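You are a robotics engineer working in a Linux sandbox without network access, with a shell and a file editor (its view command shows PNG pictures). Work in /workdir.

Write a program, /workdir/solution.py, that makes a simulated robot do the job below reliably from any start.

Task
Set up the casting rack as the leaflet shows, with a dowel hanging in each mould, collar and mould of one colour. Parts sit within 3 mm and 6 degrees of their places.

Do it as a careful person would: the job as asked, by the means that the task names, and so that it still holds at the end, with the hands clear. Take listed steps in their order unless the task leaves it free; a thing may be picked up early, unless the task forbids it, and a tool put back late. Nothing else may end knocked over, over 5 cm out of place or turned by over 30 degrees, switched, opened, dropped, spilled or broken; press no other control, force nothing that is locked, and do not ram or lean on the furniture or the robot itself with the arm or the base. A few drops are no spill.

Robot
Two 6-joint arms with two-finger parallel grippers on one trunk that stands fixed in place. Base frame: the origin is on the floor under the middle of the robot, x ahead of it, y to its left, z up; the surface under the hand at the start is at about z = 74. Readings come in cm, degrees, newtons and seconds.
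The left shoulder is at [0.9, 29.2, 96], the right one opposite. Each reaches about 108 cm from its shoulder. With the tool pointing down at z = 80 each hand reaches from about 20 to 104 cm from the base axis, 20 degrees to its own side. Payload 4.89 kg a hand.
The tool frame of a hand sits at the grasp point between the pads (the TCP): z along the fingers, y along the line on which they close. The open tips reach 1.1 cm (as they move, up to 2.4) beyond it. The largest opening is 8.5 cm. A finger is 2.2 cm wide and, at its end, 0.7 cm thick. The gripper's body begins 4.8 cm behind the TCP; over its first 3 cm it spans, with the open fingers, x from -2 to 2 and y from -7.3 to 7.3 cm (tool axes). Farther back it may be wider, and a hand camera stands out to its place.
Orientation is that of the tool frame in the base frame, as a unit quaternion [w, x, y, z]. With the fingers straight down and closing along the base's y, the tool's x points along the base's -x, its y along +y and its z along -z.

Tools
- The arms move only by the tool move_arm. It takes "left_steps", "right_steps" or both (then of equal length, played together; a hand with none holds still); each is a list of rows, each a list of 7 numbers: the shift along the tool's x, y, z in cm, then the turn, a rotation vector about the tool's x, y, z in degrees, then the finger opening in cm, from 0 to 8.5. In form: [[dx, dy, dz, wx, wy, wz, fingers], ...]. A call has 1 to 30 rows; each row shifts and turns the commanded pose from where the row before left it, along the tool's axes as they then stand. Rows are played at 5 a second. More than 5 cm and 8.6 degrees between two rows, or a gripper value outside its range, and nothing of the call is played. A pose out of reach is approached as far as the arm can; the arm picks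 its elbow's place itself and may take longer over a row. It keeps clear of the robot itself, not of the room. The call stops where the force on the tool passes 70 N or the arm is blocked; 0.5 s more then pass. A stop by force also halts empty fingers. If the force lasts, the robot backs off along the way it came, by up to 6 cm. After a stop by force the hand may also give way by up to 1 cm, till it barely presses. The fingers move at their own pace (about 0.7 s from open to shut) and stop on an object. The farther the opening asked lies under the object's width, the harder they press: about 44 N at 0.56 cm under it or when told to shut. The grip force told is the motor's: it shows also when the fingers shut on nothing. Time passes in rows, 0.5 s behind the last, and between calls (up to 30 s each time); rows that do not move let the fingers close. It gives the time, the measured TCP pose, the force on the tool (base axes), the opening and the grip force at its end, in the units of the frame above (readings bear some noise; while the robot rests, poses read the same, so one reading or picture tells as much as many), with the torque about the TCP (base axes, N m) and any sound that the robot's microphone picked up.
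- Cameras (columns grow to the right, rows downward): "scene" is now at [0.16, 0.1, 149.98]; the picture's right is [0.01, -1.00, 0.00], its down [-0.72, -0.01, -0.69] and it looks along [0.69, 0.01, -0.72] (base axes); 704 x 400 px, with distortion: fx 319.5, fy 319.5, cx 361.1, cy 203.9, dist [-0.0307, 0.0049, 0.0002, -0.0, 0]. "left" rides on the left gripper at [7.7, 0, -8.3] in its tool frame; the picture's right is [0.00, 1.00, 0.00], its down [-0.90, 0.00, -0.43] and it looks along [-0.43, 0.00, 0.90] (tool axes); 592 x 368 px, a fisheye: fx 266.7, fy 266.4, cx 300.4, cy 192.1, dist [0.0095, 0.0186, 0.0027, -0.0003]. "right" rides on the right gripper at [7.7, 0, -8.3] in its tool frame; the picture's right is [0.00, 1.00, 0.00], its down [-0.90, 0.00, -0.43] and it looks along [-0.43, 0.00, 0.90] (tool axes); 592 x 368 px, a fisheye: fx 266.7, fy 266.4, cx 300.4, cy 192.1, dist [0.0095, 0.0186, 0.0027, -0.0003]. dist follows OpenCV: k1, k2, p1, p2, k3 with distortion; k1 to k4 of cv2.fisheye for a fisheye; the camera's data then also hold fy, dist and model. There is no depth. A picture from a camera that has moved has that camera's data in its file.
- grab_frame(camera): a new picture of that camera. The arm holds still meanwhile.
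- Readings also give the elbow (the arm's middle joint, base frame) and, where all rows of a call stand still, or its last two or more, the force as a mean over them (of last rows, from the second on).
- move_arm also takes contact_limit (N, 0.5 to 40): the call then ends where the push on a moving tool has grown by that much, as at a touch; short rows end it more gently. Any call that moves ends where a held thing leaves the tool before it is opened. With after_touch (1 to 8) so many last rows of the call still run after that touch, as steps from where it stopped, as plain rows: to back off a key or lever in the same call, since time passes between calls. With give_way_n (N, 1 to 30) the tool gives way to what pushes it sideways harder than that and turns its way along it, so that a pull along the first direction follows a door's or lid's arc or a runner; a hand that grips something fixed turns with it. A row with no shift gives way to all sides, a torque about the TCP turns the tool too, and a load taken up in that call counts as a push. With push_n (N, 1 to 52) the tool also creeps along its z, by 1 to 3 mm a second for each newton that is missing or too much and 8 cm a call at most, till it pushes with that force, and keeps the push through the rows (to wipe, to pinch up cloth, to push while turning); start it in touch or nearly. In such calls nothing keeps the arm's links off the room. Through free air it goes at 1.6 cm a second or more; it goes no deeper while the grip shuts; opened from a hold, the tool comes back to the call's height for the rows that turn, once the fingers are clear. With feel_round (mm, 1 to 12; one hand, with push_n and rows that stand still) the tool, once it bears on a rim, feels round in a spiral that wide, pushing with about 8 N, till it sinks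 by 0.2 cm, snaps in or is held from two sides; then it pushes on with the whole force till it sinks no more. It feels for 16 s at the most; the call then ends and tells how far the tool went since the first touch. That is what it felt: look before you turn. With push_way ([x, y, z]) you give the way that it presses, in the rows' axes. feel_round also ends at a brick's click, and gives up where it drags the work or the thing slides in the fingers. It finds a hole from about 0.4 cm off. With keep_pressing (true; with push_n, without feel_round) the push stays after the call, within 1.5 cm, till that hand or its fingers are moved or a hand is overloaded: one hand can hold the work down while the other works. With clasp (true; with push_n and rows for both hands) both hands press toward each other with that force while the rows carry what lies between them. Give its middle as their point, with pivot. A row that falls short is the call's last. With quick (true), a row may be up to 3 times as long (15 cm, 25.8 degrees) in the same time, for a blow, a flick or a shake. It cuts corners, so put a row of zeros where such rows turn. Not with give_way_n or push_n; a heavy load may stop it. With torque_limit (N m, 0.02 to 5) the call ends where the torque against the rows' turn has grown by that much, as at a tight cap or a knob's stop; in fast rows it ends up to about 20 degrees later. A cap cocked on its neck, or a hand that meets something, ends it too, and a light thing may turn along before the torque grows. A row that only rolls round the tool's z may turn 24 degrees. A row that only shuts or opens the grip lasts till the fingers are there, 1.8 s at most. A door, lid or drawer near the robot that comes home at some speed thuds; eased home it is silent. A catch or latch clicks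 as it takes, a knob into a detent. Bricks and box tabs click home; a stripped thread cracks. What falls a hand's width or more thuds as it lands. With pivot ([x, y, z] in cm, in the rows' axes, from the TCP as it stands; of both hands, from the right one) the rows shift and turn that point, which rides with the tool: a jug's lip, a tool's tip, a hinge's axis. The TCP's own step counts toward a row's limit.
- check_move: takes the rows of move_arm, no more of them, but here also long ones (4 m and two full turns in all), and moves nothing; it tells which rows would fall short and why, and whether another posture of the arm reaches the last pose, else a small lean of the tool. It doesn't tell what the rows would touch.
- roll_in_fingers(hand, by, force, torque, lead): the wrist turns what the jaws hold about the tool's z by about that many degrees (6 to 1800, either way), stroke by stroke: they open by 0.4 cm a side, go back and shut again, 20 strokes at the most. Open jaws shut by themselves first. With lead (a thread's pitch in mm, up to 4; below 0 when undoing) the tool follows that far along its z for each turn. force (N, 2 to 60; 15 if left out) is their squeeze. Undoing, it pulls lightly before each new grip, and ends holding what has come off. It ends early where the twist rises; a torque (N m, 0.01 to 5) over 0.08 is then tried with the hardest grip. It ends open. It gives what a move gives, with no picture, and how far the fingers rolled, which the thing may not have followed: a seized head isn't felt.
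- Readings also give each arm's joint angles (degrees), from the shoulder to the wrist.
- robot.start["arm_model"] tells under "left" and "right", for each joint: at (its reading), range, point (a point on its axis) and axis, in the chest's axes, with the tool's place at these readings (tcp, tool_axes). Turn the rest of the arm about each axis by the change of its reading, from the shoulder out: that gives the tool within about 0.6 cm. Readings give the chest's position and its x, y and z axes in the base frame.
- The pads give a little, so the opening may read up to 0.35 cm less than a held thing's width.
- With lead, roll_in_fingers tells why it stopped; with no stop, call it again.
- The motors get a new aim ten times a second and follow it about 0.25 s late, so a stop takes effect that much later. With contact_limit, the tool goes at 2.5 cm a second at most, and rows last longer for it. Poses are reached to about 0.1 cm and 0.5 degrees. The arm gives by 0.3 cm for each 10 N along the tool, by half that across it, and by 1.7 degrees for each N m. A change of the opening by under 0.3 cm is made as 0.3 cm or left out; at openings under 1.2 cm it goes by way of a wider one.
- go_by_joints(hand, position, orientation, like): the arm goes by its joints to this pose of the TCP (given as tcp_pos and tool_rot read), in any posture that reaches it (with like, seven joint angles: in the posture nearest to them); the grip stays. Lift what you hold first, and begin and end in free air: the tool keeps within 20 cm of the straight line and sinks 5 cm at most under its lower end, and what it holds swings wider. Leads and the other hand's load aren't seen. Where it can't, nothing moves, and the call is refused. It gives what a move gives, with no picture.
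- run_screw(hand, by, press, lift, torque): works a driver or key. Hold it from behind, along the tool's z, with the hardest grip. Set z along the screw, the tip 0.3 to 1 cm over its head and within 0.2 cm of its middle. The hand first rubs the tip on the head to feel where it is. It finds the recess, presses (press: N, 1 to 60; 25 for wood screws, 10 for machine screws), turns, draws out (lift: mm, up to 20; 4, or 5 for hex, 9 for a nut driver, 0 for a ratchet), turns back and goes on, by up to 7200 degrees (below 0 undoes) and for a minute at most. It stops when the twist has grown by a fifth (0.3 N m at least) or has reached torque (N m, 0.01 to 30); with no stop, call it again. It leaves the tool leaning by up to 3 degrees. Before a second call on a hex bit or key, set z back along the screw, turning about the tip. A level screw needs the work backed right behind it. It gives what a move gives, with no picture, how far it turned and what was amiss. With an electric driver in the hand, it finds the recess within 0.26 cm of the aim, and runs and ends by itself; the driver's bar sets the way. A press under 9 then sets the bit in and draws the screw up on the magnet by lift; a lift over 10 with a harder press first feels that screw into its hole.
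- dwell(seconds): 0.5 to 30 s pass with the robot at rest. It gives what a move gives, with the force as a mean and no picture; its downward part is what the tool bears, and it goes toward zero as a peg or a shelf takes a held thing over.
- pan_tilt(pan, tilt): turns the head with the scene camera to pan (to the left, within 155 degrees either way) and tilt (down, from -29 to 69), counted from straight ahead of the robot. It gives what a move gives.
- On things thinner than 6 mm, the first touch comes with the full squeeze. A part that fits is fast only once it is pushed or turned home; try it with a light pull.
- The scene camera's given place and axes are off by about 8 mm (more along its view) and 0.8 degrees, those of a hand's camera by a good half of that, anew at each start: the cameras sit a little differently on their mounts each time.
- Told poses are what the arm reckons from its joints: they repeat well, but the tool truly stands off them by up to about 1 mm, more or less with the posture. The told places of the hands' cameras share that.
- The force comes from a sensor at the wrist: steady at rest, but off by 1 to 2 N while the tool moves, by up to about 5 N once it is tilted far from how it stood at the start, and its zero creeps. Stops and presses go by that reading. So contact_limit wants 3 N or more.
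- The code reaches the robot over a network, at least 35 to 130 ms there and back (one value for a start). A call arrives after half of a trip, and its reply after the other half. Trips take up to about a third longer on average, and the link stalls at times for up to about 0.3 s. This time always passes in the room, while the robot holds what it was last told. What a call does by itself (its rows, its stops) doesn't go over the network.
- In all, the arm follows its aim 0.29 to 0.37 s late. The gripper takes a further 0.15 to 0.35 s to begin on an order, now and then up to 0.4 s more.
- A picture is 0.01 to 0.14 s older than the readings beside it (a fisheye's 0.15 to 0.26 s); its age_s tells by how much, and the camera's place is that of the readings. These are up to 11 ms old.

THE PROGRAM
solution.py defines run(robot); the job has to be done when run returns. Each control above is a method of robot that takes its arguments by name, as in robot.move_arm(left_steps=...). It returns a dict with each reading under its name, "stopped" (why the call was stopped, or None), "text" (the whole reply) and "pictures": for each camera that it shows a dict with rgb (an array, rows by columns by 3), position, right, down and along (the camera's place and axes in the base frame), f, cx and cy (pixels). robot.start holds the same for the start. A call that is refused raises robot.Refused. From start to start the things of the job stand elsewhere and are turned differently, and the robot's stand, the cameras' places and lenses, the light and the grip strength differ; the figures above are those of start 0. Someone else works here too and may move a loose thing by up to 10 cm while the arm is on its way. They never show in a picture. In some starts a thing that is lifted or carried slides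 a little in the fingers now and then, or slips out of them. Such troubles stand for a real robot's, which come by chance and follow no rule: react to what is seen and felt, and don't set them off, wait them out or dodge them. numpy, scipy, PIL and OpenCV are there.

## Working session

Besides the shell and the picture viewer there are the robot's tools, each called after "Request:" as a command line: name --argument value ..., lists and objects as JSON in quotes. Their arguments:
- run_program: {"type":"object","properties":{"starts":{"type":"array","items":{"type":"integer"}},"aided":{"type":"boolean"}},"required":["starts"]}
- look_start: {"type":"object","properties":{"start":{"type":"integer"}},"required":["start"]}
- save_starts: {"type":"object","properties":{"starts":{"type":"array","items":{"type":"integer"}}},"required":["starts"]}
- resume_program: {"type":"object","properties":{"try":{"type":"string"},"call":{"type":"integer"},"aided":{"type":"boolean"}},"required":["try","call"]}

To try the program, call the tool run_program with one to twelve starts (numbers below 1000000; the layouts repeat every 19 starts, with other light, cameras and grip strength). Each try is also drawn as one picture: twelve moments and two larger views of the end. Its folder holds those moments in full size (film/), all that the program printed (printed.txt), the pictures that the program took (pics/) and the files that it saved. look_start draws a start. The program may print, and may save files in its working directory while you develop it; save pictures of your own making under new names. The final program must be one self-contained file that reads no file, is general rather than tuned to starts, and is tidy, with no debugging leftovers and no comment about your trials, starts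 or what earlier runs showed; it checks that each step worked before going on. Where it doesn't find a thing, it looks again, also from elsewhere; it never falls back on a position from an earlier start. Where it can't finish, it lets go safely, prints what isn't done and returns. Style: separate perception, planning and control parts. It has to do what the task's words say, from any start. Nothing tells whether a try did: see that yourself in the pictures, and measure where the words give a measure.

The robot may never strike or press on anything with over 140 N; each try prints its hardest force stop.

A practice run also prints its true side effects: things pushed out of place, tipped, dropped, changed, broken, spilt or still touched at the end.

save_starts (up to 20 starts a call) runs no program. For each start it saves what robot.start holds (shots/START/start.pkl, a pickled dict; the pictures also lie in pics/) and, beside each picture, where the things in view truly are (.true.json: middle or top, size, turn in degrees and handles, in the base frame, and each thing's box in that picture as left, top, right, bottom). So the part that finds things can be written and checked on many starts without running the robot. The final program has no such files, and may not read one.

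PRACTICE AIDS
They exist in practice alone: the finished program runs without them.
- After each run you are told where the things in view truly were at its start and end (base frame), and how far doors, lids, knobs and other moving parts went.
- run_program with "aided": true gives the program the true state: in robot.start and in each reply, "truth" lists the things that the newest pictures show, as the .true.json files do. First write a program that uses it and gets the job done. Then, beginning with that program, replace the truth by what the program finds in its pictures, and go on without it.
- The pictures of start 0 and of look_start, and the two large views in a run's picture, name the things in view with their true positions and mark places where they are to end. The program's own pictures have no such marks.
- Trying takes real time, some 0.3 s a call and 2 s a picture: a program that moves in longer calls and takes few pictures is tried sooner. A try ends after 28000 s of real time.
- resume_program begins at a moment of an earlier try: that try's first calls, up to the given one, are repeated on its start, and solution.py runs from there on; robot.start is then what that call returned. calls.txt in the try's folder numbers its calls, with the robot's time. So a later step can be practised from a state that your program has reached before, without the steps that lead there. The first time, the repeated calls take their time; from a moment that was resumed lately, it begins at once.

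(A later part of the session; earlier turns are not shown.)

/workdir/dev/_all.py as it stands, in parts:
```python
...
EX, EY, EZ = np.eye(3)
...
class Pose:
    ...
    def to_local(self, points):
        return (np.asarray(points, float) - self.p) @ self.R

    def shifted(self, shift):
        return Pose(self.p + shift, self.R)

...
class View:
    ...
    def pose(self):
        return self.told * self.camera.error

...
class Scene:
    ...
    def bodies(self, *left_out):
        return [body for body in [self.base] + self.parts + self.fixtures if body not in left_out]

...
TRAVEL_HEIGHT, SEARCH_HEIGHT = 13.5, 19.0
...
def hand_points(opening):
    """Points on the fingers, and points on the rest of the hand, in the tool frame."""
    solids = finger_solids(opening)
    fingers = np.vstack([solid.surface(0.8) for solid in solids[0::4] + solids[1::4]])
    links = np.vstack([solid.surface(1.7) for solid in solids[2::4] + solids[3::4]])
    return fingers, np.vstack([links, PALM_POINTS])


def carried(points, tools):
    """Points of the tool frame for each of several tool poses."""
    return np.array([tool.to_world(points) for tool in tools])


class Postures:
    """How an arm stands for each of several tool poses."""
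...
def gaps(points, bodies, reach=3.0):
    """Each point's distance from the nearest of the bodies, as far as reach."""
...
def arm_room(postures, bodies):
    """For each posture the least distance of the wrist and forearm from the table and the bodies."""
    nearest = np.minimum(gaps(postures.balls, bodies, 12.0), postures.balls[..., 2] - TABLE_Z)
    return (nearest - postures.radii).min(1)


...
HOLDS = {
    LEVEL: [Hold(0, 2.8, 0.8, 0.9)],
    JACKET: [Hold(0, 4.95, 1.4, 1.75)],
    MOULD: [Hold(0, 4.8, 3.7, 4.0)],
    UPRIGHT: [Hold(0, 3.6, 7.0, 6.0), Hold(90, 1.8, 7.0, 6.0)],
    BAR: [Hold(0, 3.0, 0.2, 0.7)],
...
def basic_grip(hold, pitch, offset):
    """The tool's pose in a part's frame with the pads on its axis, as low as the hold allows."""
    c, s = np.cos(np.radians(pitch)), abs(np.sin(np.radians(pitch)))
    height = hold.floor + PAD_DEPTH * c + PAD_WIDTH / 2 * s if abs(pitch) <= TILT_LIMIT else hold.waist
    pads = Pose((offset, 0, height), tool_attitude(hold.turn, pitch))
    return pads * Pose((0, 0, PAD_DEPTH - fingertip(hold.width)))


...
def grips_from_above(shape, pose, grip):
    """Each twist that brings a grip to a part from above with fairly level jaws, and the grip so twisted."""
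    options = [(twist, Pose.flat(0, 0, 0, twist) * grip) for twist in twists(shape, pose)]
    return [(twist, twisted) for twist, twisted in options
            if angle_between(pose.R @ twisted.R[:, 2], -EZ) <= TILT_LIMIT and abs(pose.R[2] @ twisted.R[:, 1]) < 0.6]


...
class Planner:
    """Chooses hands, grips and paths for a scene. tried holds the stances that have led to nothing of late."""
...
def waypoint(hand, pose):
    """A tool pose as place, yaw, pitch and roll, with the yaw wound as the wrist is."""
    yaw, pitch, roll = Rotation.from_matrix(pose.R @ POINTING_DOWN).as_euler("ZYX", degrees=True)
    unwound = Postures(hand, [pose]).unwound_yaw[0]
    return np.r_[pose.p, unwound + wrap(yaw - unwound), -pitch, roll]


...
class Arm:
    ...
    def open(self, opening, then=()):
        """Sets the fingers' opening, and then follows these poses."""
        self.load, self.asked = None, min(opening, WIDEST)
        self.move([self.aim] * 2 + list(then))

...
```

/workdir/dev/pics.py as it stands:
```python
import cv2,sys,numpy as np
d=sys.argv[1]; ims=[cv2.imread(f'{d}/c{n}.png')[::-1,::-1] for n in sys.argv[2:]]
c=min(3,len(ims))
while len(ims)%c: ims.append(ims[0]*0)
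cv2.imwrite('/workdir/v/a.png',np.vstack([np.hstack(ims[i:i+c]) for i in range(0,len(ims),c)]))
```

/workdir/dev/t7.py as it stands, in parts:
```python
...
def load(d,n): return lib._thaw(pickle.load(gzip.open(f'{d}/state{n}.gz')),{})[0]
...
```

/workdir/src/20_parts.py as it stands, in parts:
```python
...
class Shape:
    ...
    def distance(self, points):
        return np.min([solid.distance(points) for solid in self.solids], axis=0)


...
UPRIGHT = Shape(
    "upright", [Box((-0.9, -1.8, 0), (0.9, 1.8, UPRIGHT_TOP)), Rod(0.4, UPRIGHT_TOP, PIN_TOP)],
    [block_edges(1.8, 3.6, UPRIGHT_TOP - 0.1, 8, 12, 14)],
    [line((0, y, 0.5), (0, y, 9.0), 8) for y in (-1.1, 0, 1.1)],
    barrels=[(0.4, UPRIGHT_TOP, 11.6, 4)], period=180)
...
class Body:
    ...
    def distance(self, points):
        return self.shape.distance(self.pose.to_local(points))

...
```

View /workdir/runs/020_start30/film.png

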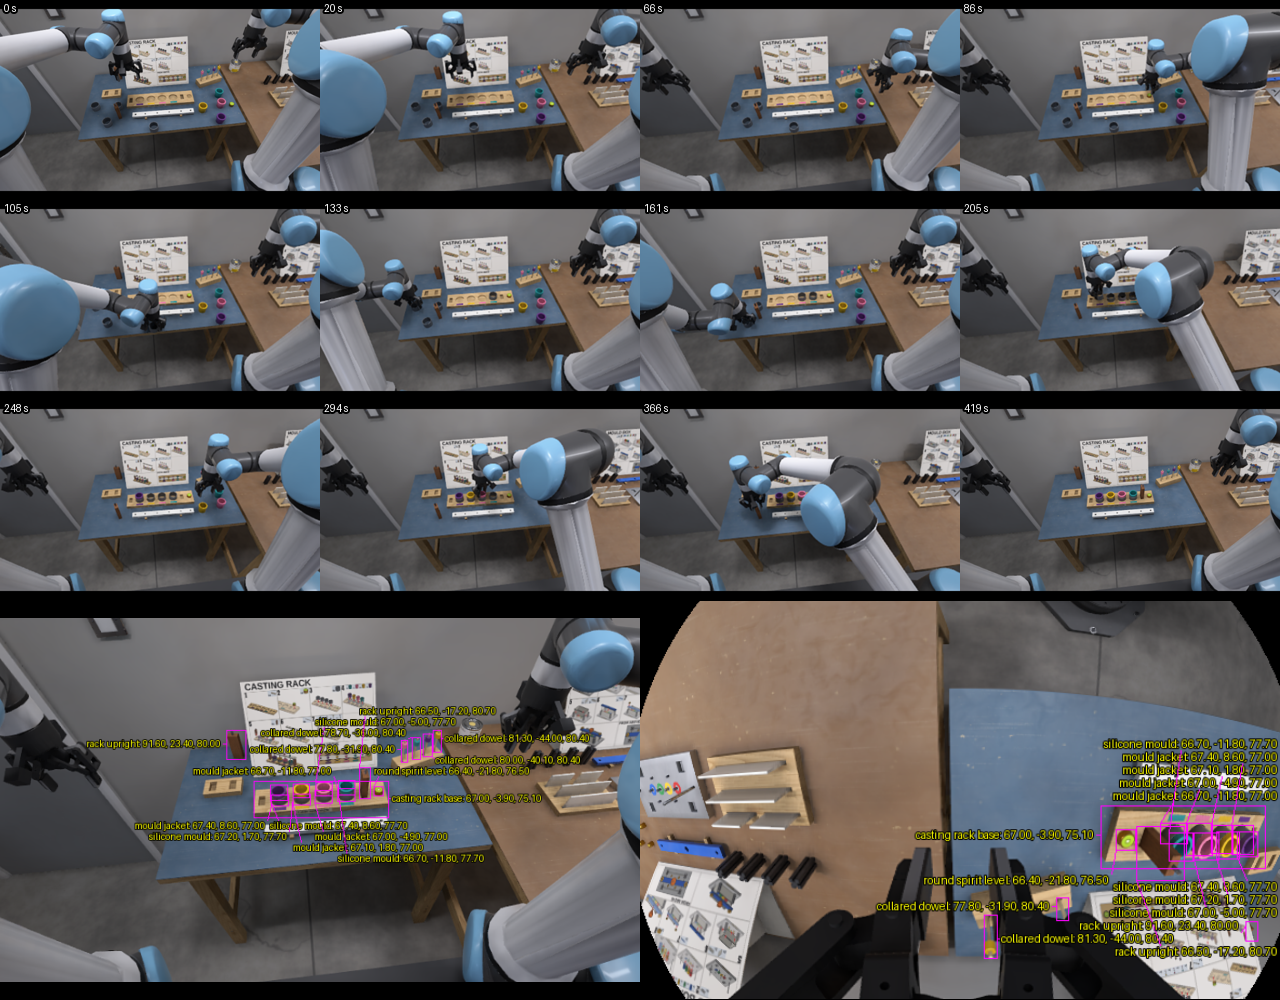

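```bash
cd /workdir; bash dev/q.sh runs/020_start29 runs/020_start30 runs/020_start31; ls runs/020_start30; cat dev/t7.py; cat dev/lib.py
```

```text
== runs/020_start29
[26] survey [72.05 2.49 74] -95.36 ['purple', 'yellow', 'pink', 'teal'] []
[26] spirit level right 0.0 2.8 [64 -23 77 15 -0 0] L-0.04
[38] jacket left 0.0 4.95 [51 20 78 -15 -0 0] L0.05
[48] jacket left 0.2 4.95 [59 39 78 -45 -0 0] L-0.07
[59] jacket left 0.2 4.95 [69 42 78 -45 -0 0] L0.05
[70] jacket left 0.3 4.95 [60 28 78 60 -0 0] L0.03
[82] purple mould right 0.3 4.8 [72 -30 80 30 10 0] RACK89 [-0.01 0.21 0.] 0.06 e0 L0.01
[92] yellow mould right 0.0 4.8 [53 -20 80 30 -0 0] L0.02
[102] pink mould right 0.0 4.8 [58 -35 80 15 -0 0] L0.01
[112] teal mould right 0.1 4.8 [72 -37 80 15 -0 0] L0.05
[123] upright left 0.3 1.8 [69 33 83 -11 -0 0] L0.06
[133] upright left 2.4 3.6 [91 31 84 -105 10 0] L0.01
[146] bar right 0.2 3.0 [60 2 78 91 -0 0] L-0.03
[156] purple dowel right 1.1 1.78 [85 -35 87 -60 9 1] held165 [0.08 -0.3 0. -1.71 -0.17 -0.01] e0.88 L-0.04
[169] yellow dowel right 0.3 1.78 [86 -39 87 0 10 -1] seen171 [-0.42 0. 0.] e0.89 p0.85 n70 held177 [0.27 0.08 0.01 0.26 -1.43 0.] e0.86 L-0.03
[181] pink dowel right 0.4 1.78 [84 -26 86 75 -1 1] held188 [-0.03 0.27 0. 1.39 -0.02 0.] e0.86 L-0.15
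[192] teal dowel right 0.0 1.78 [84 -31 86 15 1 -1] held199 [0.33 0. -0.55 -1.09 0.84 0.01] e0.78 L8.43 L8.13@9.0,9.0 held203 [-0.5 -0.11 0.66 0.03 1.03 0.02] e0.87 L-0.22@-0.15,0.0
The rack is set up.

real time 921 cpu 30 calls 213

== runs/020_start30
[26] survey [67.01 -3.81 74] -91.63 ['purple', 'yellow', 'pink', 'teal'] []
[26] spirit level right 0.3 2.8 [58 -46 77 -90 -0 0] seen28 [-0.05 -0.04 0.] e0.69 p0.81 n72 L-0.0
[37] jacket left 0.0 4.95 [47 1 78 -30 -0 0] L0.04
[47] jacket left 0.1 4.95 [65 35 78 -30 -0 0] L0.05
[57] jacket left 0.3 4.95 [53 27 78 -15 10 0] L0.02
[68] jacket right 1.2 4.95 [64 22 78 45 -0 0] L-0.03
[79] purple mould right 0.0 4.8 [47 -35 80 0 -0 0] L-0.0
[89] yellow mould right 0.1 4.8 [56 -27 80 15 -0 0] L-0.0
[99] pink mould right 0.1 4.8 [58 -39 80 15 -0 0] L0.01
[109] teal mould right 0.1 4.8 [66 -40 80 15 -0 0]
Looking again: the teal mould isn't where it was.
[120] find [('teal mould', array([59.6, -40.3, 76.4]), 0)] []
[120] teal mould right 0.2 4.8 [60 -40 80 45 -0 0] L0.0
[130] upright right 0.1 1.8 [58 21 83 17 -0 0] L-0.04
Looking again: no way was found to bring the upright to its place.
[147] find [('upright', array([91.7, 23.4, 80]), 0)] []
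Stopped: no way was found to bring the upright to its place.

Not done: upright, bar, purple dowel, yellow dowel, pink dowel, teal dowel.

real time 609 cpu 37 calls 148

== runs/020_start31
[26] survey [65.99 2.3 74] -85.59 ['purple', 'yellow', 'pink', 'teal'] []
[27] spirit level left 0.1 2.8 [47 -7 77 -30 -0 0] L0.04
[39] jacket right 0.0 4.95 [54 24 78 45 -0 0] L-0.03
[52] jacket left 0.1 4.95 [54 34 78 -30 -0 0] L-0.01
[63] jacket left 0.3 4.95 [90 39 78 -15 10 0] L0.05
[74] jacket left 0.9 4.95 [64 30 78 75 10 0] L0.03
[85] purple mould right 0.0 4.8 [67 -34 80 0 -0 0] L0.05
[95] yellow mould right 0.1 4.8 [54 -32 80 30 -0 0] L0.01
[105] pink mould right 0.3 4.8 [91 -31 80 15 10 -0] L0.05
[117] teal mould right 0.1 4.8 [69 -24 80 15 -0 0] L0.03
[128] upright left 0.3 3.6 [76 18 83 -40 -0 0] L1.25 L0.06@9.0,9.0
[139] upright left 0.1 1.8 [65 36 83 11 -0 0] L0.02
[150] bar left 0.3 3.0 [54 -2 78 -97 -0 0] L-0.02
[161] purple dowel right 0.4 1.78 [77 -34 86 -75 -1 0] held169 [0.01 -0.23 0. -1.33 0.24 -0.01] e0.93 L0.01
[173] yellow dowel right 0.0 1.78 [77 -38 86 0 -1 -0] held182 [0.35 0.02 0.01 -0.22 -1.76 -0.] e0.90 L0.05
[186] pink dowel right 0.3 1.78 [77 -26 86 60 -1 1] held193 [0.08 0.16 0. 0.76 -0.68 -0.] e0.92 L0.02
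[197] teal dowel right 0.0 1.78 [76 -30 86 0 1 0] seen199 [0.38 0.06 -0.] e0.86 p0.85 n70 held205 [0.25 -0.05 0. -0.57 -1.19 -0.01] e0.88 L0.0
The rack is set up.

real time 930 cpu 30 calls 215

c101.png
c103.png
c106.png
c109.png
c11.png
c111.png
c113.png
c116.png
c118.png
c120.png
c122.png
c124.png
c127.png
c13.png
c130.png
c132.png
c134.png
c137.png
c140.png
c143.png
c145.png
c147.png
c15.png
c18.png
c2.png
c20.png
c22.png
c24.png
c26.png
c28.png
c30.png
c33.png
c36.png
c39.png
c4.png
c41.png
c44.png
c47.png
c49.png
c51.png
c54.png
c57.png
c59.png
c61.png
c64.png
c67.png
c7.png
c71.png
c73.png
c76.png
c79.png
c81.png
c83.png
c86.png
c89.png
c9.png
c91.png
c93.png
c96.png
c99.png
calls.pkl
calls.txt
film
film.png
pics
printed.txt
solution.py
state109.gz
state120.gz
state130.gz
state140.gz
state147.gz
state26.gz
state36.gz
state47.gz
state57.gz
state67.gz
state79.gz
state89.gz
state99.gz
# planner on fallen parts: usage RUN seed
from lib import *
import lib,gzip,re
def states(d): return sorted(int(re.findall(r'state(\d+)',f)[0]) for f in glob.glob(d+'/state*.gz'))
def load(d,n): return lib._thaw(pickle.load(gzip.open(f'{d}/state{n}.gz')),{})[0]
def simulate(sc,part):
    pl=Planner(sc); out=[]
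    for step in range(4):
        seats=[s for s in sc.due_seats() if (s.shape,s.colour)==(part.shape,part.colour)][:1]
        m=pl.next_move(seats)
        if not m: return out+['NONE']
        place,t=m; p=t.part
        tool=p.pose*t.grip
        tips = tool.to_world(pad_corners(t.width))[:, 2].min(); over = p.skin[:, 2].max() + 1.5 - tips
        hover = tool.shifted(max(TABLE_Z + TRAVEL_HEIGHT - tips, over) * upward(tool))
        tag=f"{'' if p is part else '('+str(p)+')'}{t.hand[0]}{t.cost:.0f}/{angle_between(tool.R[:,2],-EZ):.0f}"
        if not pl.route(t.hand,tool_pose(52,48*SIDES[t.hand],30),hover,t.opening,None): return out+[tag,'NOROUTE-take']
        ld=Load(p,t.width,t.grip); target=place.target(sc.base)*Pose.flat(0,0,0,t.twist)
        drawn=tool.shifted((3.6 if p.shape is DOWEL and p.standing else 1.0)*upward(tool))
        h2=(target*t.grip).shifted((place.depth+3)*EZ)
        tag+=f">{angle_between(h2.R[:,2],-EZ):.0f}{'S' if isinstance(place,Seat) else 'tilt%.0f'%target.tilt}"+(f' short{t.shortfall:.1f}' if t.shortfall>.05 else '')
        if not pl.route(t.hand,drawn,h2,t.width,ld): return out+[tag,'NOROUTE-put']
        out.append(tag); p.pose=target
        if isinstance(place,Seat): return out
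    return out+['LOOP']
if __name__=='__main__':
    d=sys.argv[1]; rng=np.random.default_rng(int(sys.argv[2])); only=sys.argv[3:] 
    for n in states(d):
        sc=load(d,n); seat=sc.due_seats()[0]
        if only and not any(o in seat.shape.name for o in only): continue
        parts=sc.loose(seat.shape,seat.colour)
        if not parts: continue
        part=parts[0]
        for other in parts[1:]: other.colour='x'
        rests=[r for r in fallen_rests(part.shape) if r.to_world(part.shape.skin)[:,2].min()<1]+([resting(BAR,STANDING)] if part.shape is BAR else [])
        for _ in range(200):
            rest=rests[rng.integers(len(rests))]
            a=rng.random(); c=a*part.middle+(1-a)*(sc.base.pose*seat.place).p+rng.normal(0,5,3)
            pose=Pose.flat(c[0],c[1],TABLE_Z,rng.random()*360 if part.shape is not BAR else 90+rng.normal(0,20))*rest; b=part.at(pose)
            if gaps(b.skin,sc.bodies(part)).min()>0.1 and sc.on_table(b.skin).all() and sc.clutter.distance(b.skin).min()>0: break
        part.pose=pose; t=time.time()
        r=simulate(sc,part)
        print(n,part,b.middle[:2].round(),'tilt',round(pose.tilt),'gap %.1f'%gaps(b.skin,[x for x in sc.bodies(part)],9).min(),r,'%.0fs'%(time.time()-t),flush=True)
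import glob,pickle,time,sys,os
_src=''.join(open(f).read()+'\n\n' for f in sorted(glob.glob(os.environ.get('SRC','/workdir/src')+'/*.py')))
_src+=open('/workdir/dev/hook.py').read().replace("_json.loads('''@OPT@''')",'{}')+'\ndef checkpoint(job): pass\n'
open('/workdir/dev/_all.py','w').write(_src)
import time as _t; _t.sleep=lambda s:None
exec(compile(_src,'/workdir/dev/_all.py','exec'))
PAL=dict(table=(200,120,60),grey=(60,60,60),neutral=(130,130,130),pine=(120,200,240),board=(90,120,150),walnut=(20,40,140),lime=(0,255,0),yellow=(0,230,255),teal=(180,180,0),purple=(160,0,120),pink=(180,100,255),white=(255,255,255),unseen=(0,0,0))
def labimg(v): return np.array([PAL[m] for m in MATERIALS],np.uint8)[v.labels][::-1,::-1]
def overlay(v,bodies,sc=2,around=None,size=150,others=None):
    im=cv2.resize(np.clip(v.image[...,::-1],0,255).astype(np.uint8),None,fx=sc,fy=sc,interpolation=cv2.INTER_CUBIC)
    for b in bodies:
        p,u,n=v.outline(b,[o for o in (bodies if others is None else others) if o is not b])
        if not len(u): continue
        off,w=v.nearest_edges(u,n,2,b.materials)
        for a,o,ww in zip(u,off,w): cv2.circle(im,tuple(np.round((a+.5)*sc-.5).astype(int).tolist()),1,(0,255,0) if ww>.3 and abs(o)<1 else (0,0,255),-1)
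    if around is not None:
        x,y=(v.project(np.array(around,float))*sc).astype(int); h=int(size*sc/2)
        x=np.clip(x,0,im.shape[1]); y=np.clip(y,0,im.shape[0])
        im=cv2.copyMakeBorder(im,h,h,h,h,0)[y:y+2*h,x:x+2*h]
    return np.ascontiguousarray(im[::-1,::-1])
def tile(ims,cols,path='/workdir/v/a.png'):
    h=max(i.shape[0] for i in ims); w=max(i.shape[1] for i in ims)
    ims=[cv2.copyMakeBorder(np.ascontiguousarray(i),0,h-i.shape[0],0,w-i.shape[1],0) for i in ims]
    while len(ims)%cols: ims.append(ims[0]*0)
    cv2.imwrite(path,np.vstack([np.hstack(ims[i:i+cols]) for i in range(0,len(ims),cols)]))
def log(*a): print(f"[{getattr(sys.modules['lib'],'NCALL',0)}]",*a)
def ev(body, view, others):
    if not body: return None
    e = evidence(body, [view], others); return f"e{e.edges:.2f} p{e.paint:.2f} n{e.count}"
class End(BaseException): pass
class Replay:
    """feeds a recorded try to the present code, up to call `until`"""
    class Refused(Exception): pass
    def __init__(s,d,until=10**9):
        s.d=d; s.start,s.calls=pickle.load(open(d+'/calls.pkl','rb')); s.n=0; s.until=until; _OPT.clear(); _OPT.update(s.start.get('opt',{})); exec(_OPT.get('exec',''),globals())
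    def picture(s,n):
        r=s.calls[n-1][2]; c=list(r['pictures'])[0]
        if os.path.exists(f'{s.d}/c{n}.png'): return c,dict(r['pictures'][c],rgb=cv2.imread(f'{s.d}/c{n}.png')[...,::-1].copy())
        fs=sorted([f for f in glob.glob(s.d+'/pics/*.png') if '/000_' not in f],key=lambda f:int(os.path.basename(f).split('_')[0]))
        k=sum(x[0]=='grab_frame' for x in s.calls[:n-1])
        return c,dict(r['pictures'][c],rgb=cv2.imread(fs[k])[...,::-1].copy())
    def _next(s,name):
        if s.n>=min(s.until,len(s.calls)): raise End()
        nm,kw,r=s.calls[s.n]
        if nm!=name: print('replay diverged at',s.n+1,name,nm); raise End()
        s.n+=1; sys.modules['lib'].NCALL=s.n
        if nm=='grab_frame': c,p=s.picture(s.n); r=dict(r,pictures={c:p})
        return r
    def move_arm(s,**kw): return s._next('move_arm')
    def grab_frame(s,**kw): return s._next('grab_frame')
```

```bash
cd /workdir; cat > dev/t16.py <<'E'
from t7 import *
sc=load(sys.argv[1],int(sys.argv[2])); pl=Planner(sc)
part=[p for p in sc.parts if not p.seat and p.shape is UPRIGHT][0]
print(part.middle,part.pose.yaw)
for f in sc.fixtures: print(f.shape.name,f.pose.p.round(1),round(f.pose.yaw,1),round(f.pose.tilt,1), f.distance(part.skin).min().round(1), f.pose.to_local(part.middle).round(1))
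print('table',sc.table[0].p,sc.table[0].yaw,sc.table[1])
others=sc.bodies(part)
for hold in HOLDS[UPRIGHT]:
  for pitch in range(-50,51,10):
    grip=basic_grip(hold,pitch,0)
    for tw,g in grips_from_above(UPRIGHT,part.pose,grip):
        tool=part.pose*g
        P=Postures('left',[tool]); R=Postures('left',[tool.shifted(TRAVEL_HEIGHT*EZ)])
        f,r=[carried(p,[tool]) for p in hand_points(hold.width+0.6)]
        print(hold.turn,pitch,tw,waypoint('left',tool).round(0),'slack',P.slack.round(1),R.slack.round(1),'roll',P.roll.round(),P.possible,R.possible,'arm',[ (b.shape.name,arm_room(P,[b]).round(1)[0]) for b in sc.fixtures[:2]],'hand',[(gaps(f,[b]).min().round(1),gaps(r,[b]).min().round(1)) for b in sc.fixtures[:2]])
E
python3 dev/t16.py runs/020_start30 147 | sed 's/np.float64//g'; rm -f v/a.png; python3 dev/pics.py runs/020_start30 143 145 147 9
```

```text
[91.67043294 23.41791341 80.        ] -10.286579164253629
leaflet [80.1 -3.8 74. ] -90.5 26.0 4.4 [-27.3   7.6  10.4]
wall [71.8 -4.  74. ] 0.0 0.0 6.1 [19.9 27.4  6. ]
next table [71.8 -4.  74. ] 0.0 0.0 76.5 [19.9 27.4  6. ]
table [71.75 -4.   74.  ] 0.0 [26.75 46.  ]
0 -50 0 [ 93.  23.  83. -10. -50.  -0.] slack [-19.] [-21.3] roll [4.] [False] [False] arm [('leaflet', (-1.1)), ('wall', (-10.1))] hand [((2.3), (-1.9)), ((3.0), (-4.7))]
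0 -50 180 [ 90.  24.  83. 170. -50.  -0.] slack [21.4] [20.9] roll [-174.] [False] [False] arm [('leaflet', (5.7)), ('wall', (5.7))] hand [((2.7), (0.2)), ((3.0), (3.0))]
0 -40 0 [ 93.  23.  84. -10. -40.  -0.] slack [-14.8] [-17.4] roll [4.] [False] [False] arm [('leaflet', (-0.1)), ('wall', (-8.7))] hand [((2.3), (-1.7)), ((3.0), (-4.7))]
0 -40 180 [ 91.  24.  84. 170. -40.   0.] slack [19.6] [18.2] roll [-174.] [False] [False] arm [('leaflet', (5.7)), ('wall', (5.7))] hand [((2.7), (0.1)), ((3.0), (3.0))]
0 -30 0 [ 92.  23.  84. -10. -30.   0.] slack [-10.3] [-13.2] roll [5.] [False] [False] arm [('leaflet', (0.4)), ('wall', (-10.5))] hand [((2.4), (-1.4)), ((3.0), (-4.5))]
0 -30 180 [ 91.  24.  84. 170. -30.   0.] slack [16.7] [14.6] roll [-173.] [False] [False] arm [('leaflet', (5.7)), ('wall', (5.7))] hand [((2.6), (-0.1)), ((3.0), (3.0))]
0 -20 0 [ 92.  23.  84. -10. -20.   0.] slack [-5.5] [-8.6] roll [6.] [False] [False] arm [('leaflet', (0.9)), ('wall', (-7.6))] hand [((2.4), (-1.2)), ((3.0), (-2.8))]
0 -20 180 [ 91.  24.  84. 170. -20.   0.] slack [13.] [10.4] roll [-173.] [False] [False] arm [('leaflet', (4.3)), ('wall', (5.7))] hand [((2.6), (-0.2)), ((3.0), (1.3))]
0 -10 0 [ 92.  23.  84. -10. -10.  -0.] slack [-0.6] [-3.8] roll [6.] [False] [False] arm [('leaflet', (1.1)), ('wall', (-3.4))] hand [((2.5), (-0.9)), ((3.0), (-0.8))]
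0 -10 180 [ 91.  23.  84. 170. -10.   0.] slack [8.8] [5.8] roll [-173.] [False] [False] arm [('leaflet', (3.0)), ('wall', (5.4))] hand [((2.6), (-0.4)), ((3.0), (-0.8))]
0 0 0 [ 92.  23.  83. -10.  -0.   0.] slack [4.2] [1.1] roll [7.] [ True] [ True] arm [('leaflet', (2.0)), ('wall', (1.0))] hand [((2.6), (-0.5)), ((3.0), (1.4))]
0 0 180 [ 92.  23.  83. 170.  -0.   0.] slack [4.2] [1.1] roll [-173.] [False] [False] arm [('leaflet', (2.0)), ('wall', (1.0))] hand [((2.6), (-0.5)), ((3.0), (-2.6))]
0 10 0 [ 91.  23.  84. -10.  10.   0.] slack [8.8] [5.8] roll [7.] [ True] [ True] arm [('leaflet', (3.0)), ('wall', (5.4))] hand [((2.6), (-0.4)), ((3.0), (3.0))]
0 10 180 [ 92.  23.  84. 170.  10.   0.] slack [-0.6] [-3.8] roll [-174.] [False] [False] arm [('leaflet', (1.1)), ('wall', (-3.4))] hand [((2.5), (-0.9)), ((3.0), (-4.7))]
0 20 0 [ 91.  24.  84. -10.  20.   0.] slack [13.] [10.4] roll [7.] [ True] [ True] arm [('leaflet', (4.3)), ('wall', (5.7))] hand [((2.6), (-0.2)), ((3.0), (3.0))]
0 20 180 [ 92.  23.  84. 170.  20.   0.] slack [-5.5] [-8.6] roll [-174.] [False] [False] arm [('leaflet', (0.9)), ('wall', (-7.6))] hand [((2.4), (-1.2)), ((3.0), (-4.7))]
0 30 0 [ 91.  24.  84. -10.  30.  -0.] slack [16.7] [14.6] roll [7.] [ True] [ True] arm [('leaflet', (5.7)), ('wall', (5.7))] hand [((2.6), (-0.1)), ((3.0), (3.0))]
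0 30 180 [ 92.  23.  84. 170.  30.   0.] slack [-10.3] [-13.2] roll [-175.] [False] [False] arm [('leaflet', (0.4)), ('wall', (-10.5))] hand [((2.4), (-1.4)), ((3.0), (-4.7))]
0 40 0 [ 91.  24.  84. -10.  40.   0.] slack [19.6] [18.2] roll [6.] [ True] [ True] arm [('leaflet', (5.7)), ('wall', (5.7))] hand [((2.7), (0.1)), ((3.0), (3.0))]
0 40 180 [ 93.  23.  84. 170.  40.   0.] slack [-14.8] [-17.4] roll [-176.] [False] [False] arm [('leaflet', (-0.1)), ('wall', (-8.7))] hand [((2.3), (-1.7)), ((3.0), (-4.7))]
0 50 0 [ 90.  24.  83. -10.  50.   0.] slack [21.4] [20.9] roll [6.] [ True] [ True] arm [('leaflet', (5.7)), ('wall', (5.7))] hand [((2.7), (0.2)), ((3.0), (3.0))]
0 50 180 [ 93.  23.  83. 170.  50.   0.] slack [-19.] [-21.3] roll [-176.] [False] [False] arm [('leaflet', (-1.1)), ('wall', (-10.1))] hand [((2.3), (-1.9)), ((3.0), (-4.7))]
90 -50 0 [ 92.  25.  83.  80. -50.   0.] slack [2.5] [0.3] roll [-61.] [ True] [False] arm [('leaflet', (5.7)), ('wall', (-2.5))] hand [((3.0), (3.0)), ((3.0), (-0.9))]
90 -50 180 [  91.   22.   83. -100.  -50.    0.] slack [2.] [0.2] roll [81.] [ True] [False] arm [('leaflet', (-4.5)), ('wall', (4.6))] hand [((2.9), (-5.2)), ((3.0), (1.3))]
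90 -40 0 [ 92.  24.  84.  80. -40.   0.] slack [3.3] [0.7] roll [-68.] [ True] [False] arm [('leaflet', (5.7)), ('wall', (-1.9))] hand [((3.0), (3.0)), ((3.0), (-0.7))]
90 -40 180 [  91.   22.   84. -100.  -40.    0.] slack [2.6] [0.4] roll [85.] [ True] [False] arm [('leaflet', (-3.9)), ('wall', (4.0))] hand [((3.0), (-4.5)), ((3.0), (1.1))]
90 -30 0 [ 92.  24.  84.  80. -30.  -0.] slack [3.8] [0.9] roll [-73.] [ True] [ True] arm [('leaflet', (5.7)), ('wall', (-1.3))] hand [((3.0), (2.5)), ((3.0), (-0.4))]
90 -30 180 [  92.   23.   84. -100.  -30.    0.] slack [3.2] [0.6] roll [88.] [ True] [False] arm [('leaflet', (-3.6)), ('wall', (3.3))] hand [((3.0), (-3.8)), ((3.0), (1.0))]
90 -20 0 [ 92.  24.  84.  80. -20.   0.] slack [4.1] [1.] roll [-77.] [ True] [ True] arm [('leaflet', (5.7)), ('wall', (-0.5))] hand [((3.0), (0.2)), ((3.0), (-0.2))]
90 -20 180 [  92.   23.   84. -100.  -20.    0.] slack [3.6] [0.7] roll [91.] [ True] [False] arm [('leaflet', (-3.0)), ('wall', (2.6))] hand [((3.0), (-2.9)), ((3.0), (0.8))]
90 -10 0 [ 92.  24.  84.  80. -10.   0.] slack [4.2] [1.1] roll [-80.] [ True] [ True] arm [('leaflet', (4.8)), ('wall', (0.2))] hand [((3.0), (-1.8)), ((3.0), (0.2))]
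90 -10 180 [  92.   23.   84. -100.  -10.    0.] slack [4.] [0.9] roll [94.] [ True] [ True] arm [('leaflet', (-0.6)), ('wall', (1.8))] hand [((3.0), (-1.7)), ((3.0), (0.7))]
90 0 0 [92. 23. 83. 80. -0.  0.] slack [4.2] [1.1] roll [-83.] [ True] [ True] arm [('leaflet', (2.1)), ('wall', (1.0))] hand [((3.0), (-2.6)), ((3.0), (0.5))]
90 0 180 [  92.   23.   83. -100.   -0.    0.] slack [4.2] [1.1] roll [97.] [ True] [ True] arm [('leaflet', (2.1)), ('wall', (1.0))] hand [((3.0), (0.4)), ((3.0), (0.5))]
90 10 0 [92. 23. 84. 80. 10.  0.] slack [4.] [0.9] roll [-86.] [ True] [ True] arm [('leaflet', (-0.6)), ('wall', (1.8))] hand [((3.0), (-3.1)), ((3.0), (0.7))]
90 10 180 [  92.   24.   84. -100.   10.    0.] slack [4.2] [1.1] roll [100.] [ True] [ True] arm [('leaflet', (4.8)), ('wall', (0.2))] hand [((3.0), (2.2)), ((3.0), (0.2))]
90 20 0 [92. 23. 84. 80. 20.  0.] slack [3.6] [0.7] roll [-89.] [ True] [False] arm [('leaflet', (-3.0)), ('wall', (2.6))] hand [((3.0), (-3.7)), ((3.0), (0.8))]
90 20 180 [  92.   24.   84. -100.   20.    0.] slack [4.1] [1.] roll [103.] [ True] [ True] arm [('leaflet', (5.7)), ('wall', (-0.5))] hand [((3.0), (3.0)), ((3.0), (-0.2))]
90 30 0 [92. 23. 84. 80. 30.  0.] slack [3.2] [0.6] roll [-92.] [ True] [False] arm [('leaflet', (-3.6)), ('wall', (3.3))] hand [((3.0), (-4.5)), ((3.0), (1.0))]
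90 30 180 [  92.   24.   84. -100.   30.    0.] slack [3.8] [0.9] roll [107.] [ True] [ True] arm [('leaflet', (5.7)), ('wall', (-1.3))] hand [((3.0), (3.0)), ((3.0), (-0.4))]
90 40 0 [91. 22. 84. 80. 40. -0.] slack [2.6] [0.4] roll [-95.] [ True] [False] arm [('leaflet', (-3.9)), ('wall', (4.0))] hand [((3.0), (-5.5)), ((3.0), (1.1))]
90 40 180 [  92.   24.   84. -100.   40.    0.] slack [3.3] [0.7] roll [112.] [ True] [False] arm [('leaflet', (5.7)), ('wall', (-1.9))] hand [((3.0), (3.0)), ((3.0), (-0.7))]
90 50 0 [91. 22. 83. 80. 50. -0.] slack [2.] [0.2] roll [-99.] [ True] [False] arm [('leaflet', (-4.5)), ('wall', (4.6))] hand [((2.9), (-6.5)), ((3.0), (1.3))]
90 50 180 [  92.   25.   83. -100.   50.    0.] slack [2.5] [0.3] roll [119.] [ True] [False] arm [('leaflet', (5.7)), ('wall', (-2.5))] hand [((3.0), (3.0)), ((3.0), (-0.9))]
```

View /workdir/v/a.png

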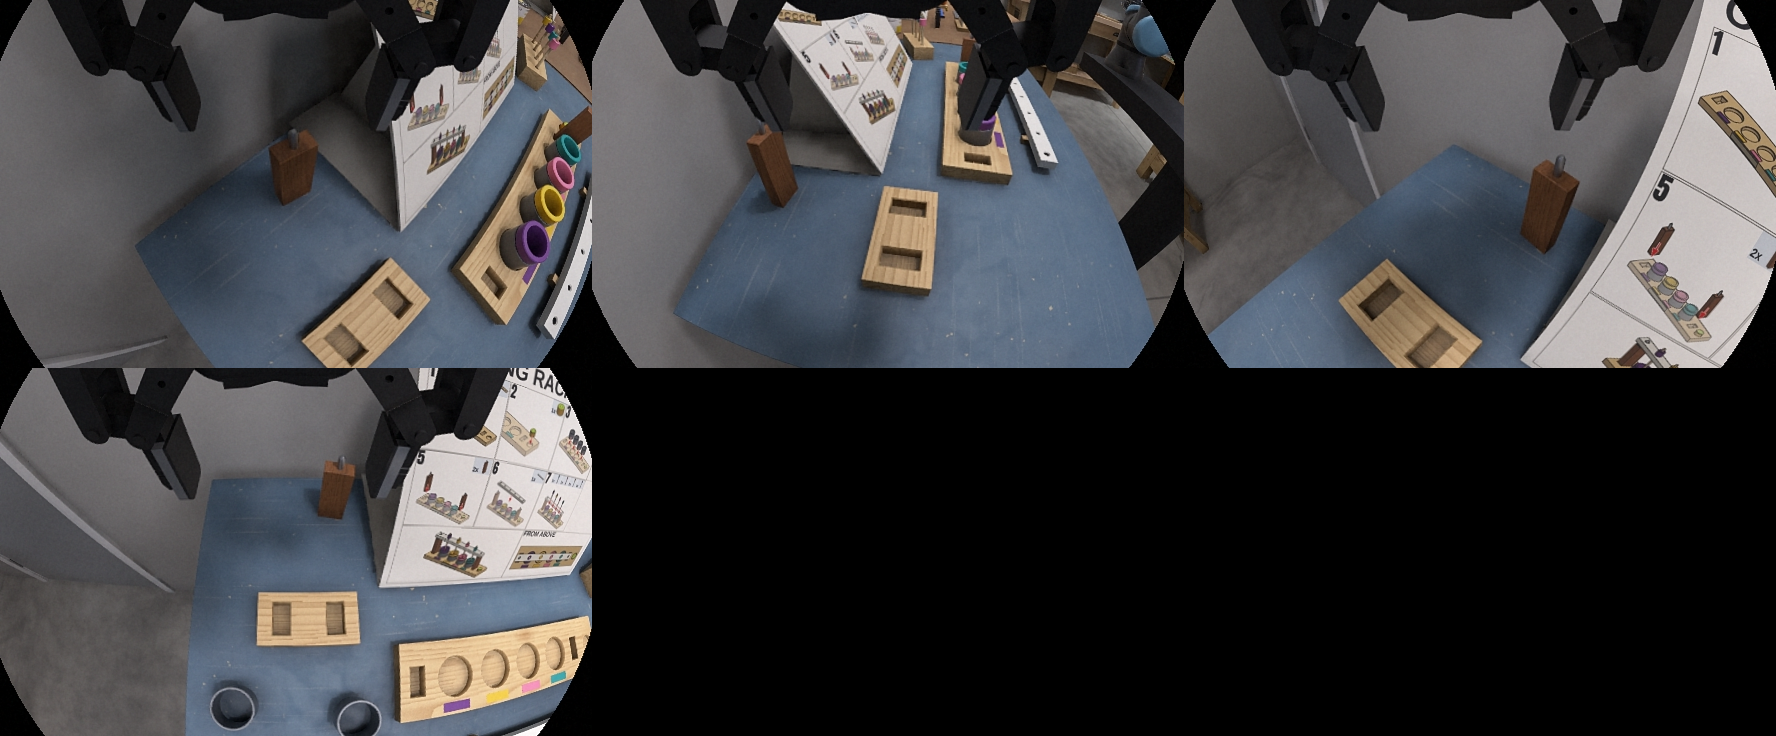

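```bash
cd /workdir; ls shots | tr '\n' ' '; python3 - <<'E'
import json,glob
for s in range(19):
    things={}
    for f in glob.glob(f'shots/{s}/pics/*.true.json')+glob.glob(f'shots/{s}/*.true.json'):
        d=json.load(open(f))
        for t in (d if isinstance(d,list) else d.get('things',[])):
            m=t.get('middle') or t.get('top')
            things[(t['name'],round(m[0]),round(m[1]))]=t
    base=[k for k in things if 'base' in k[0]]
    print(s,base,[ (k[0].split()[-1],k[1],k[2]-(base[0][2] if base else 0),things[k].get('turn')) for k in things if k[1]>80 and 'dowel' not in k[0] and 'base' not in k[0]], [ (k[1],k[2]-(base[0][2] if base else 0)) for k in things if 'dowel' in k[0]][:4])
E
```

```text
0 1 10 11 12 13 14 15 16 17 18 2 3 4 5 6 7 8 9 Traceback (most recent call last):
  File "<stdin>", line 8, in <module>
TypeError: 'NoneType' object is not subscriptable
```

```bash
cd /workdir; python3 - <<'E'
import cv2,glob
ims=[cv2.imread(f'shots/{s}/pics/000_scene.png') for s in (11,10,12,3)]
import numpy as np
cv2.imwrite('v/a.png',np.vstack([np.hstack(ims[:2]),np.hstack(ims[2:])]))
E
```

```text
(no output)
```

View /workdir/v/a.png

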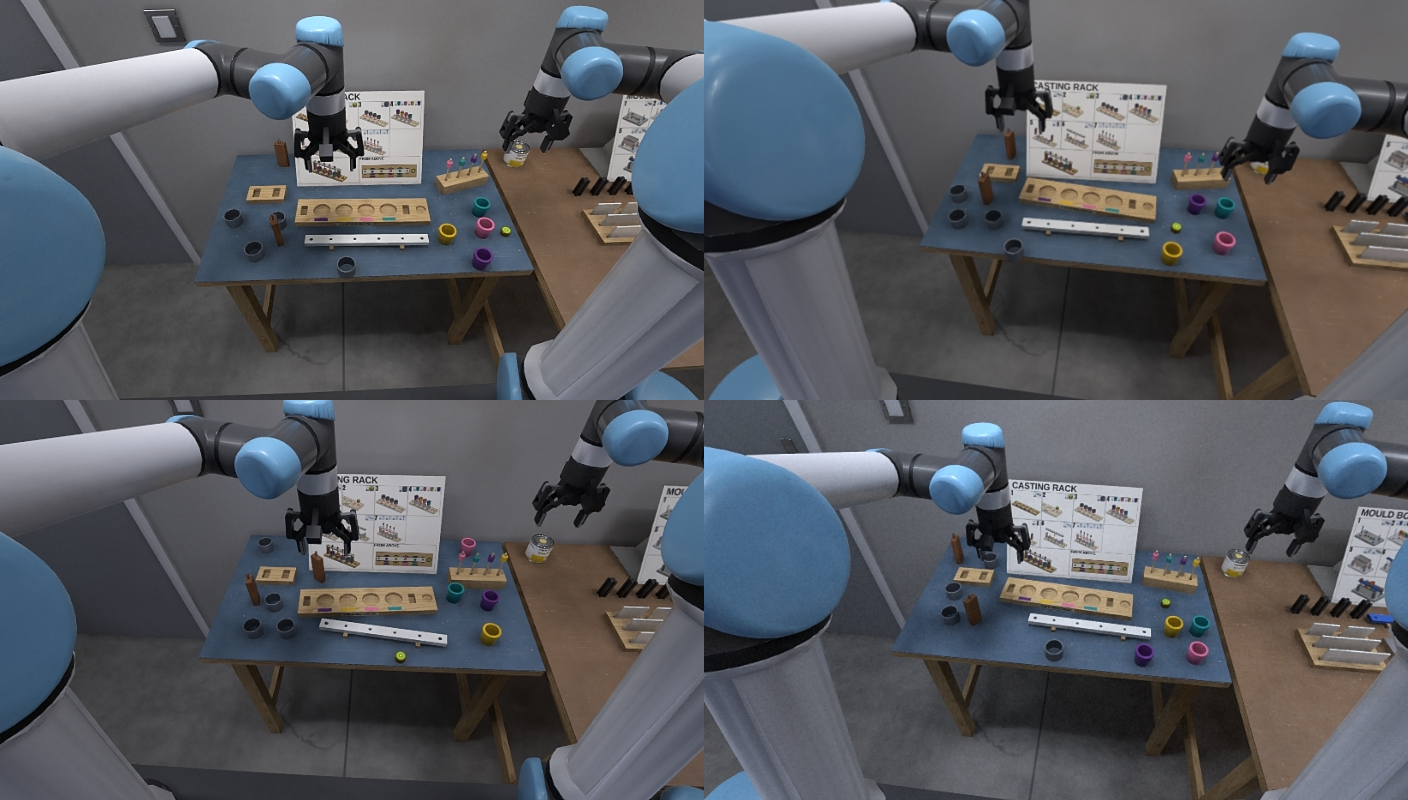

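```bash
cd /workdir; nproc; python3 - <<'E'
import json,glob
print(open('shots/11/pics/000_scene.true.json').read()[:600])
E
```

```text
2
{"time_s": 0.0, "things": [{"name": "casting rack base", "centre": [67.0, -3.9, 75.1], "size": [40.6, 9.6, 2.2], "yaw": -92.0, "tilt": 0, "foot_top_z": [74.0, 76.2], "box": [294, 198, 431, 226]}, {"name": "round spirit level", "centre": [57.6, -45.9, 74.9], "size": [2.8, 2.8, 1.8], "yaw": 82.0, "tilt": 0, "foot_top_z": [74.0, 75.8], "box": [499, 226, 511, 237]}, {"name": "mould jacket", "centre": [46.9, 1.3, 75.7], "size": [4.9, 4.9, 3.5], "yaw": 140.0, "tilt": 0, "foot_top_z": [74.0, 77.5], "box": [337, 256, 356, 279]}, {"name": "silicone mould", "centre": [47.4, -35.2, 76.4], "size": [4.7, 4
```

```bash
cd /workdir; python3 - <<'E'
import json,glob
for s in range(19):
    things={}
    for f in glob.glob(f'shots/{s}/pics/*.true.json'):
        for t in json.load(open(f))['things']:
            m=t['centre']; things[(t['name'],round(m[0]),round(m[1]))]=t
    base=[k for k in things if 'base' in k[0]]
    print(s,base[0][1:] if base else None,len(things),[ (k[0].split()[-1],k[1],k[2],things[k].get('yaw')) for k in things if k[1]>78 and 'dowel' not in k[0] and 'base' not in k[0]], [ (k[1],k[2]) for k in things if 'dowel' in k[0]][2:3])
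E
```

```text
0 (76, -9) 16 [('mould', 79, -39, -175.0), ('upright', 83, 16, -98.0)] [(96, -30)]
1 (76, 5) 16 [('level', 84, -6, 84.0), ('mould', 82, -28, 124.0), ('upright', 94, 42, 80.0), ('upright', 93, 36, 146.0)] [(90, -19)]
2 (65, 13) 16 [('upright', 89, 52, 142.0)] [(82, -18)]
3 (75, 6) 16 [('jacket', 89, 33, 63.0), ('upright', 90, 45, -87.0)] [(87, -21)]
4 (66, 13) 16 [('mould', 90, -21, -25.0), ('jacket', 87, 45, -100.0), ('mould', 83, -29, -80.0)] [(74, -18)]
5 (80, 14) 16 [('jacket', 103, 43, 110.0), ('jacket', 82, 45, 73.0), ('upright', 102, 35, 34.0)] [(90, -15)]
6 (76, 2) 16 [('jacket', 92, 30, 124.0), ('mould', 97, -31, 125.0)] [(81, -27)]
7 (69, 0) 16 [('level', 94, -32, 169.0), ('upright', 86, 32, 58.0), ('upright', 90, 40, 53.0)] [(83, -24)]
8 (75, 0) 16 [('level', 85, -4, -143.0), ('mould', 98, -39, -150.0), ('upright', 101, 34, 157.0), ('upright', 86, 22, 3.0)] [(87, -25)]
9 (76, 6) 16 [('mould', 95, -17, -127.0), ('upright', 91, 52, 98.0), ('upright', 85, 30, 117.0)] [(86, -16)]
10 (72, 2) 16 [('upright', 91, 30, -106.0)] [(84, -27)]
11 (67, -4) 16 [('upright', 92, 23, 169.0)] [(78, -32)]
12 (66, 2) 16 [('jacket', 90, 39, -88.0), ('mould', 91, -31, -92.0)] [(77, -26)]
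13 (71, 6) 16 [('level', 85, -34, 67.0), ('jacket', 86, 36, 98.0), ('mould', 88, -26, -121.0), ('upright', 91, 31, -72.0)] [(75, -23)]
14 (78, 6) 16 [('level', 82, -33, 64.0), ('jacket', 85, 48, 126.0), ('upright', 100, 36, 168.0)] [(91, -21)]
15 (76, 3) 16 [('mould', 88, -31, 178.0), ('jacket', 94, 34, 116.0)] [(81, -22)]
16 (68, 3) 16 [('level', 84, -41, 81.0), ('mould', 83, -30, -19.0), ('jacket', 85, 30, 70.0), ('upright', 87, 41, -77.0)] [(74, -23)]
17 (81, 3) 16 [('jacket', 97, 37, 128.0), ('mould', 99, -32, -102.0)] [(86, -24)]
18 (76, 6) 16 [('level', 84, -12, -149.0), ('mould', 94, -28, -21.0), ('upright', 80, 38, -64.0), ('upright', 104, 38, -13.0)] [(85, -21)]
```

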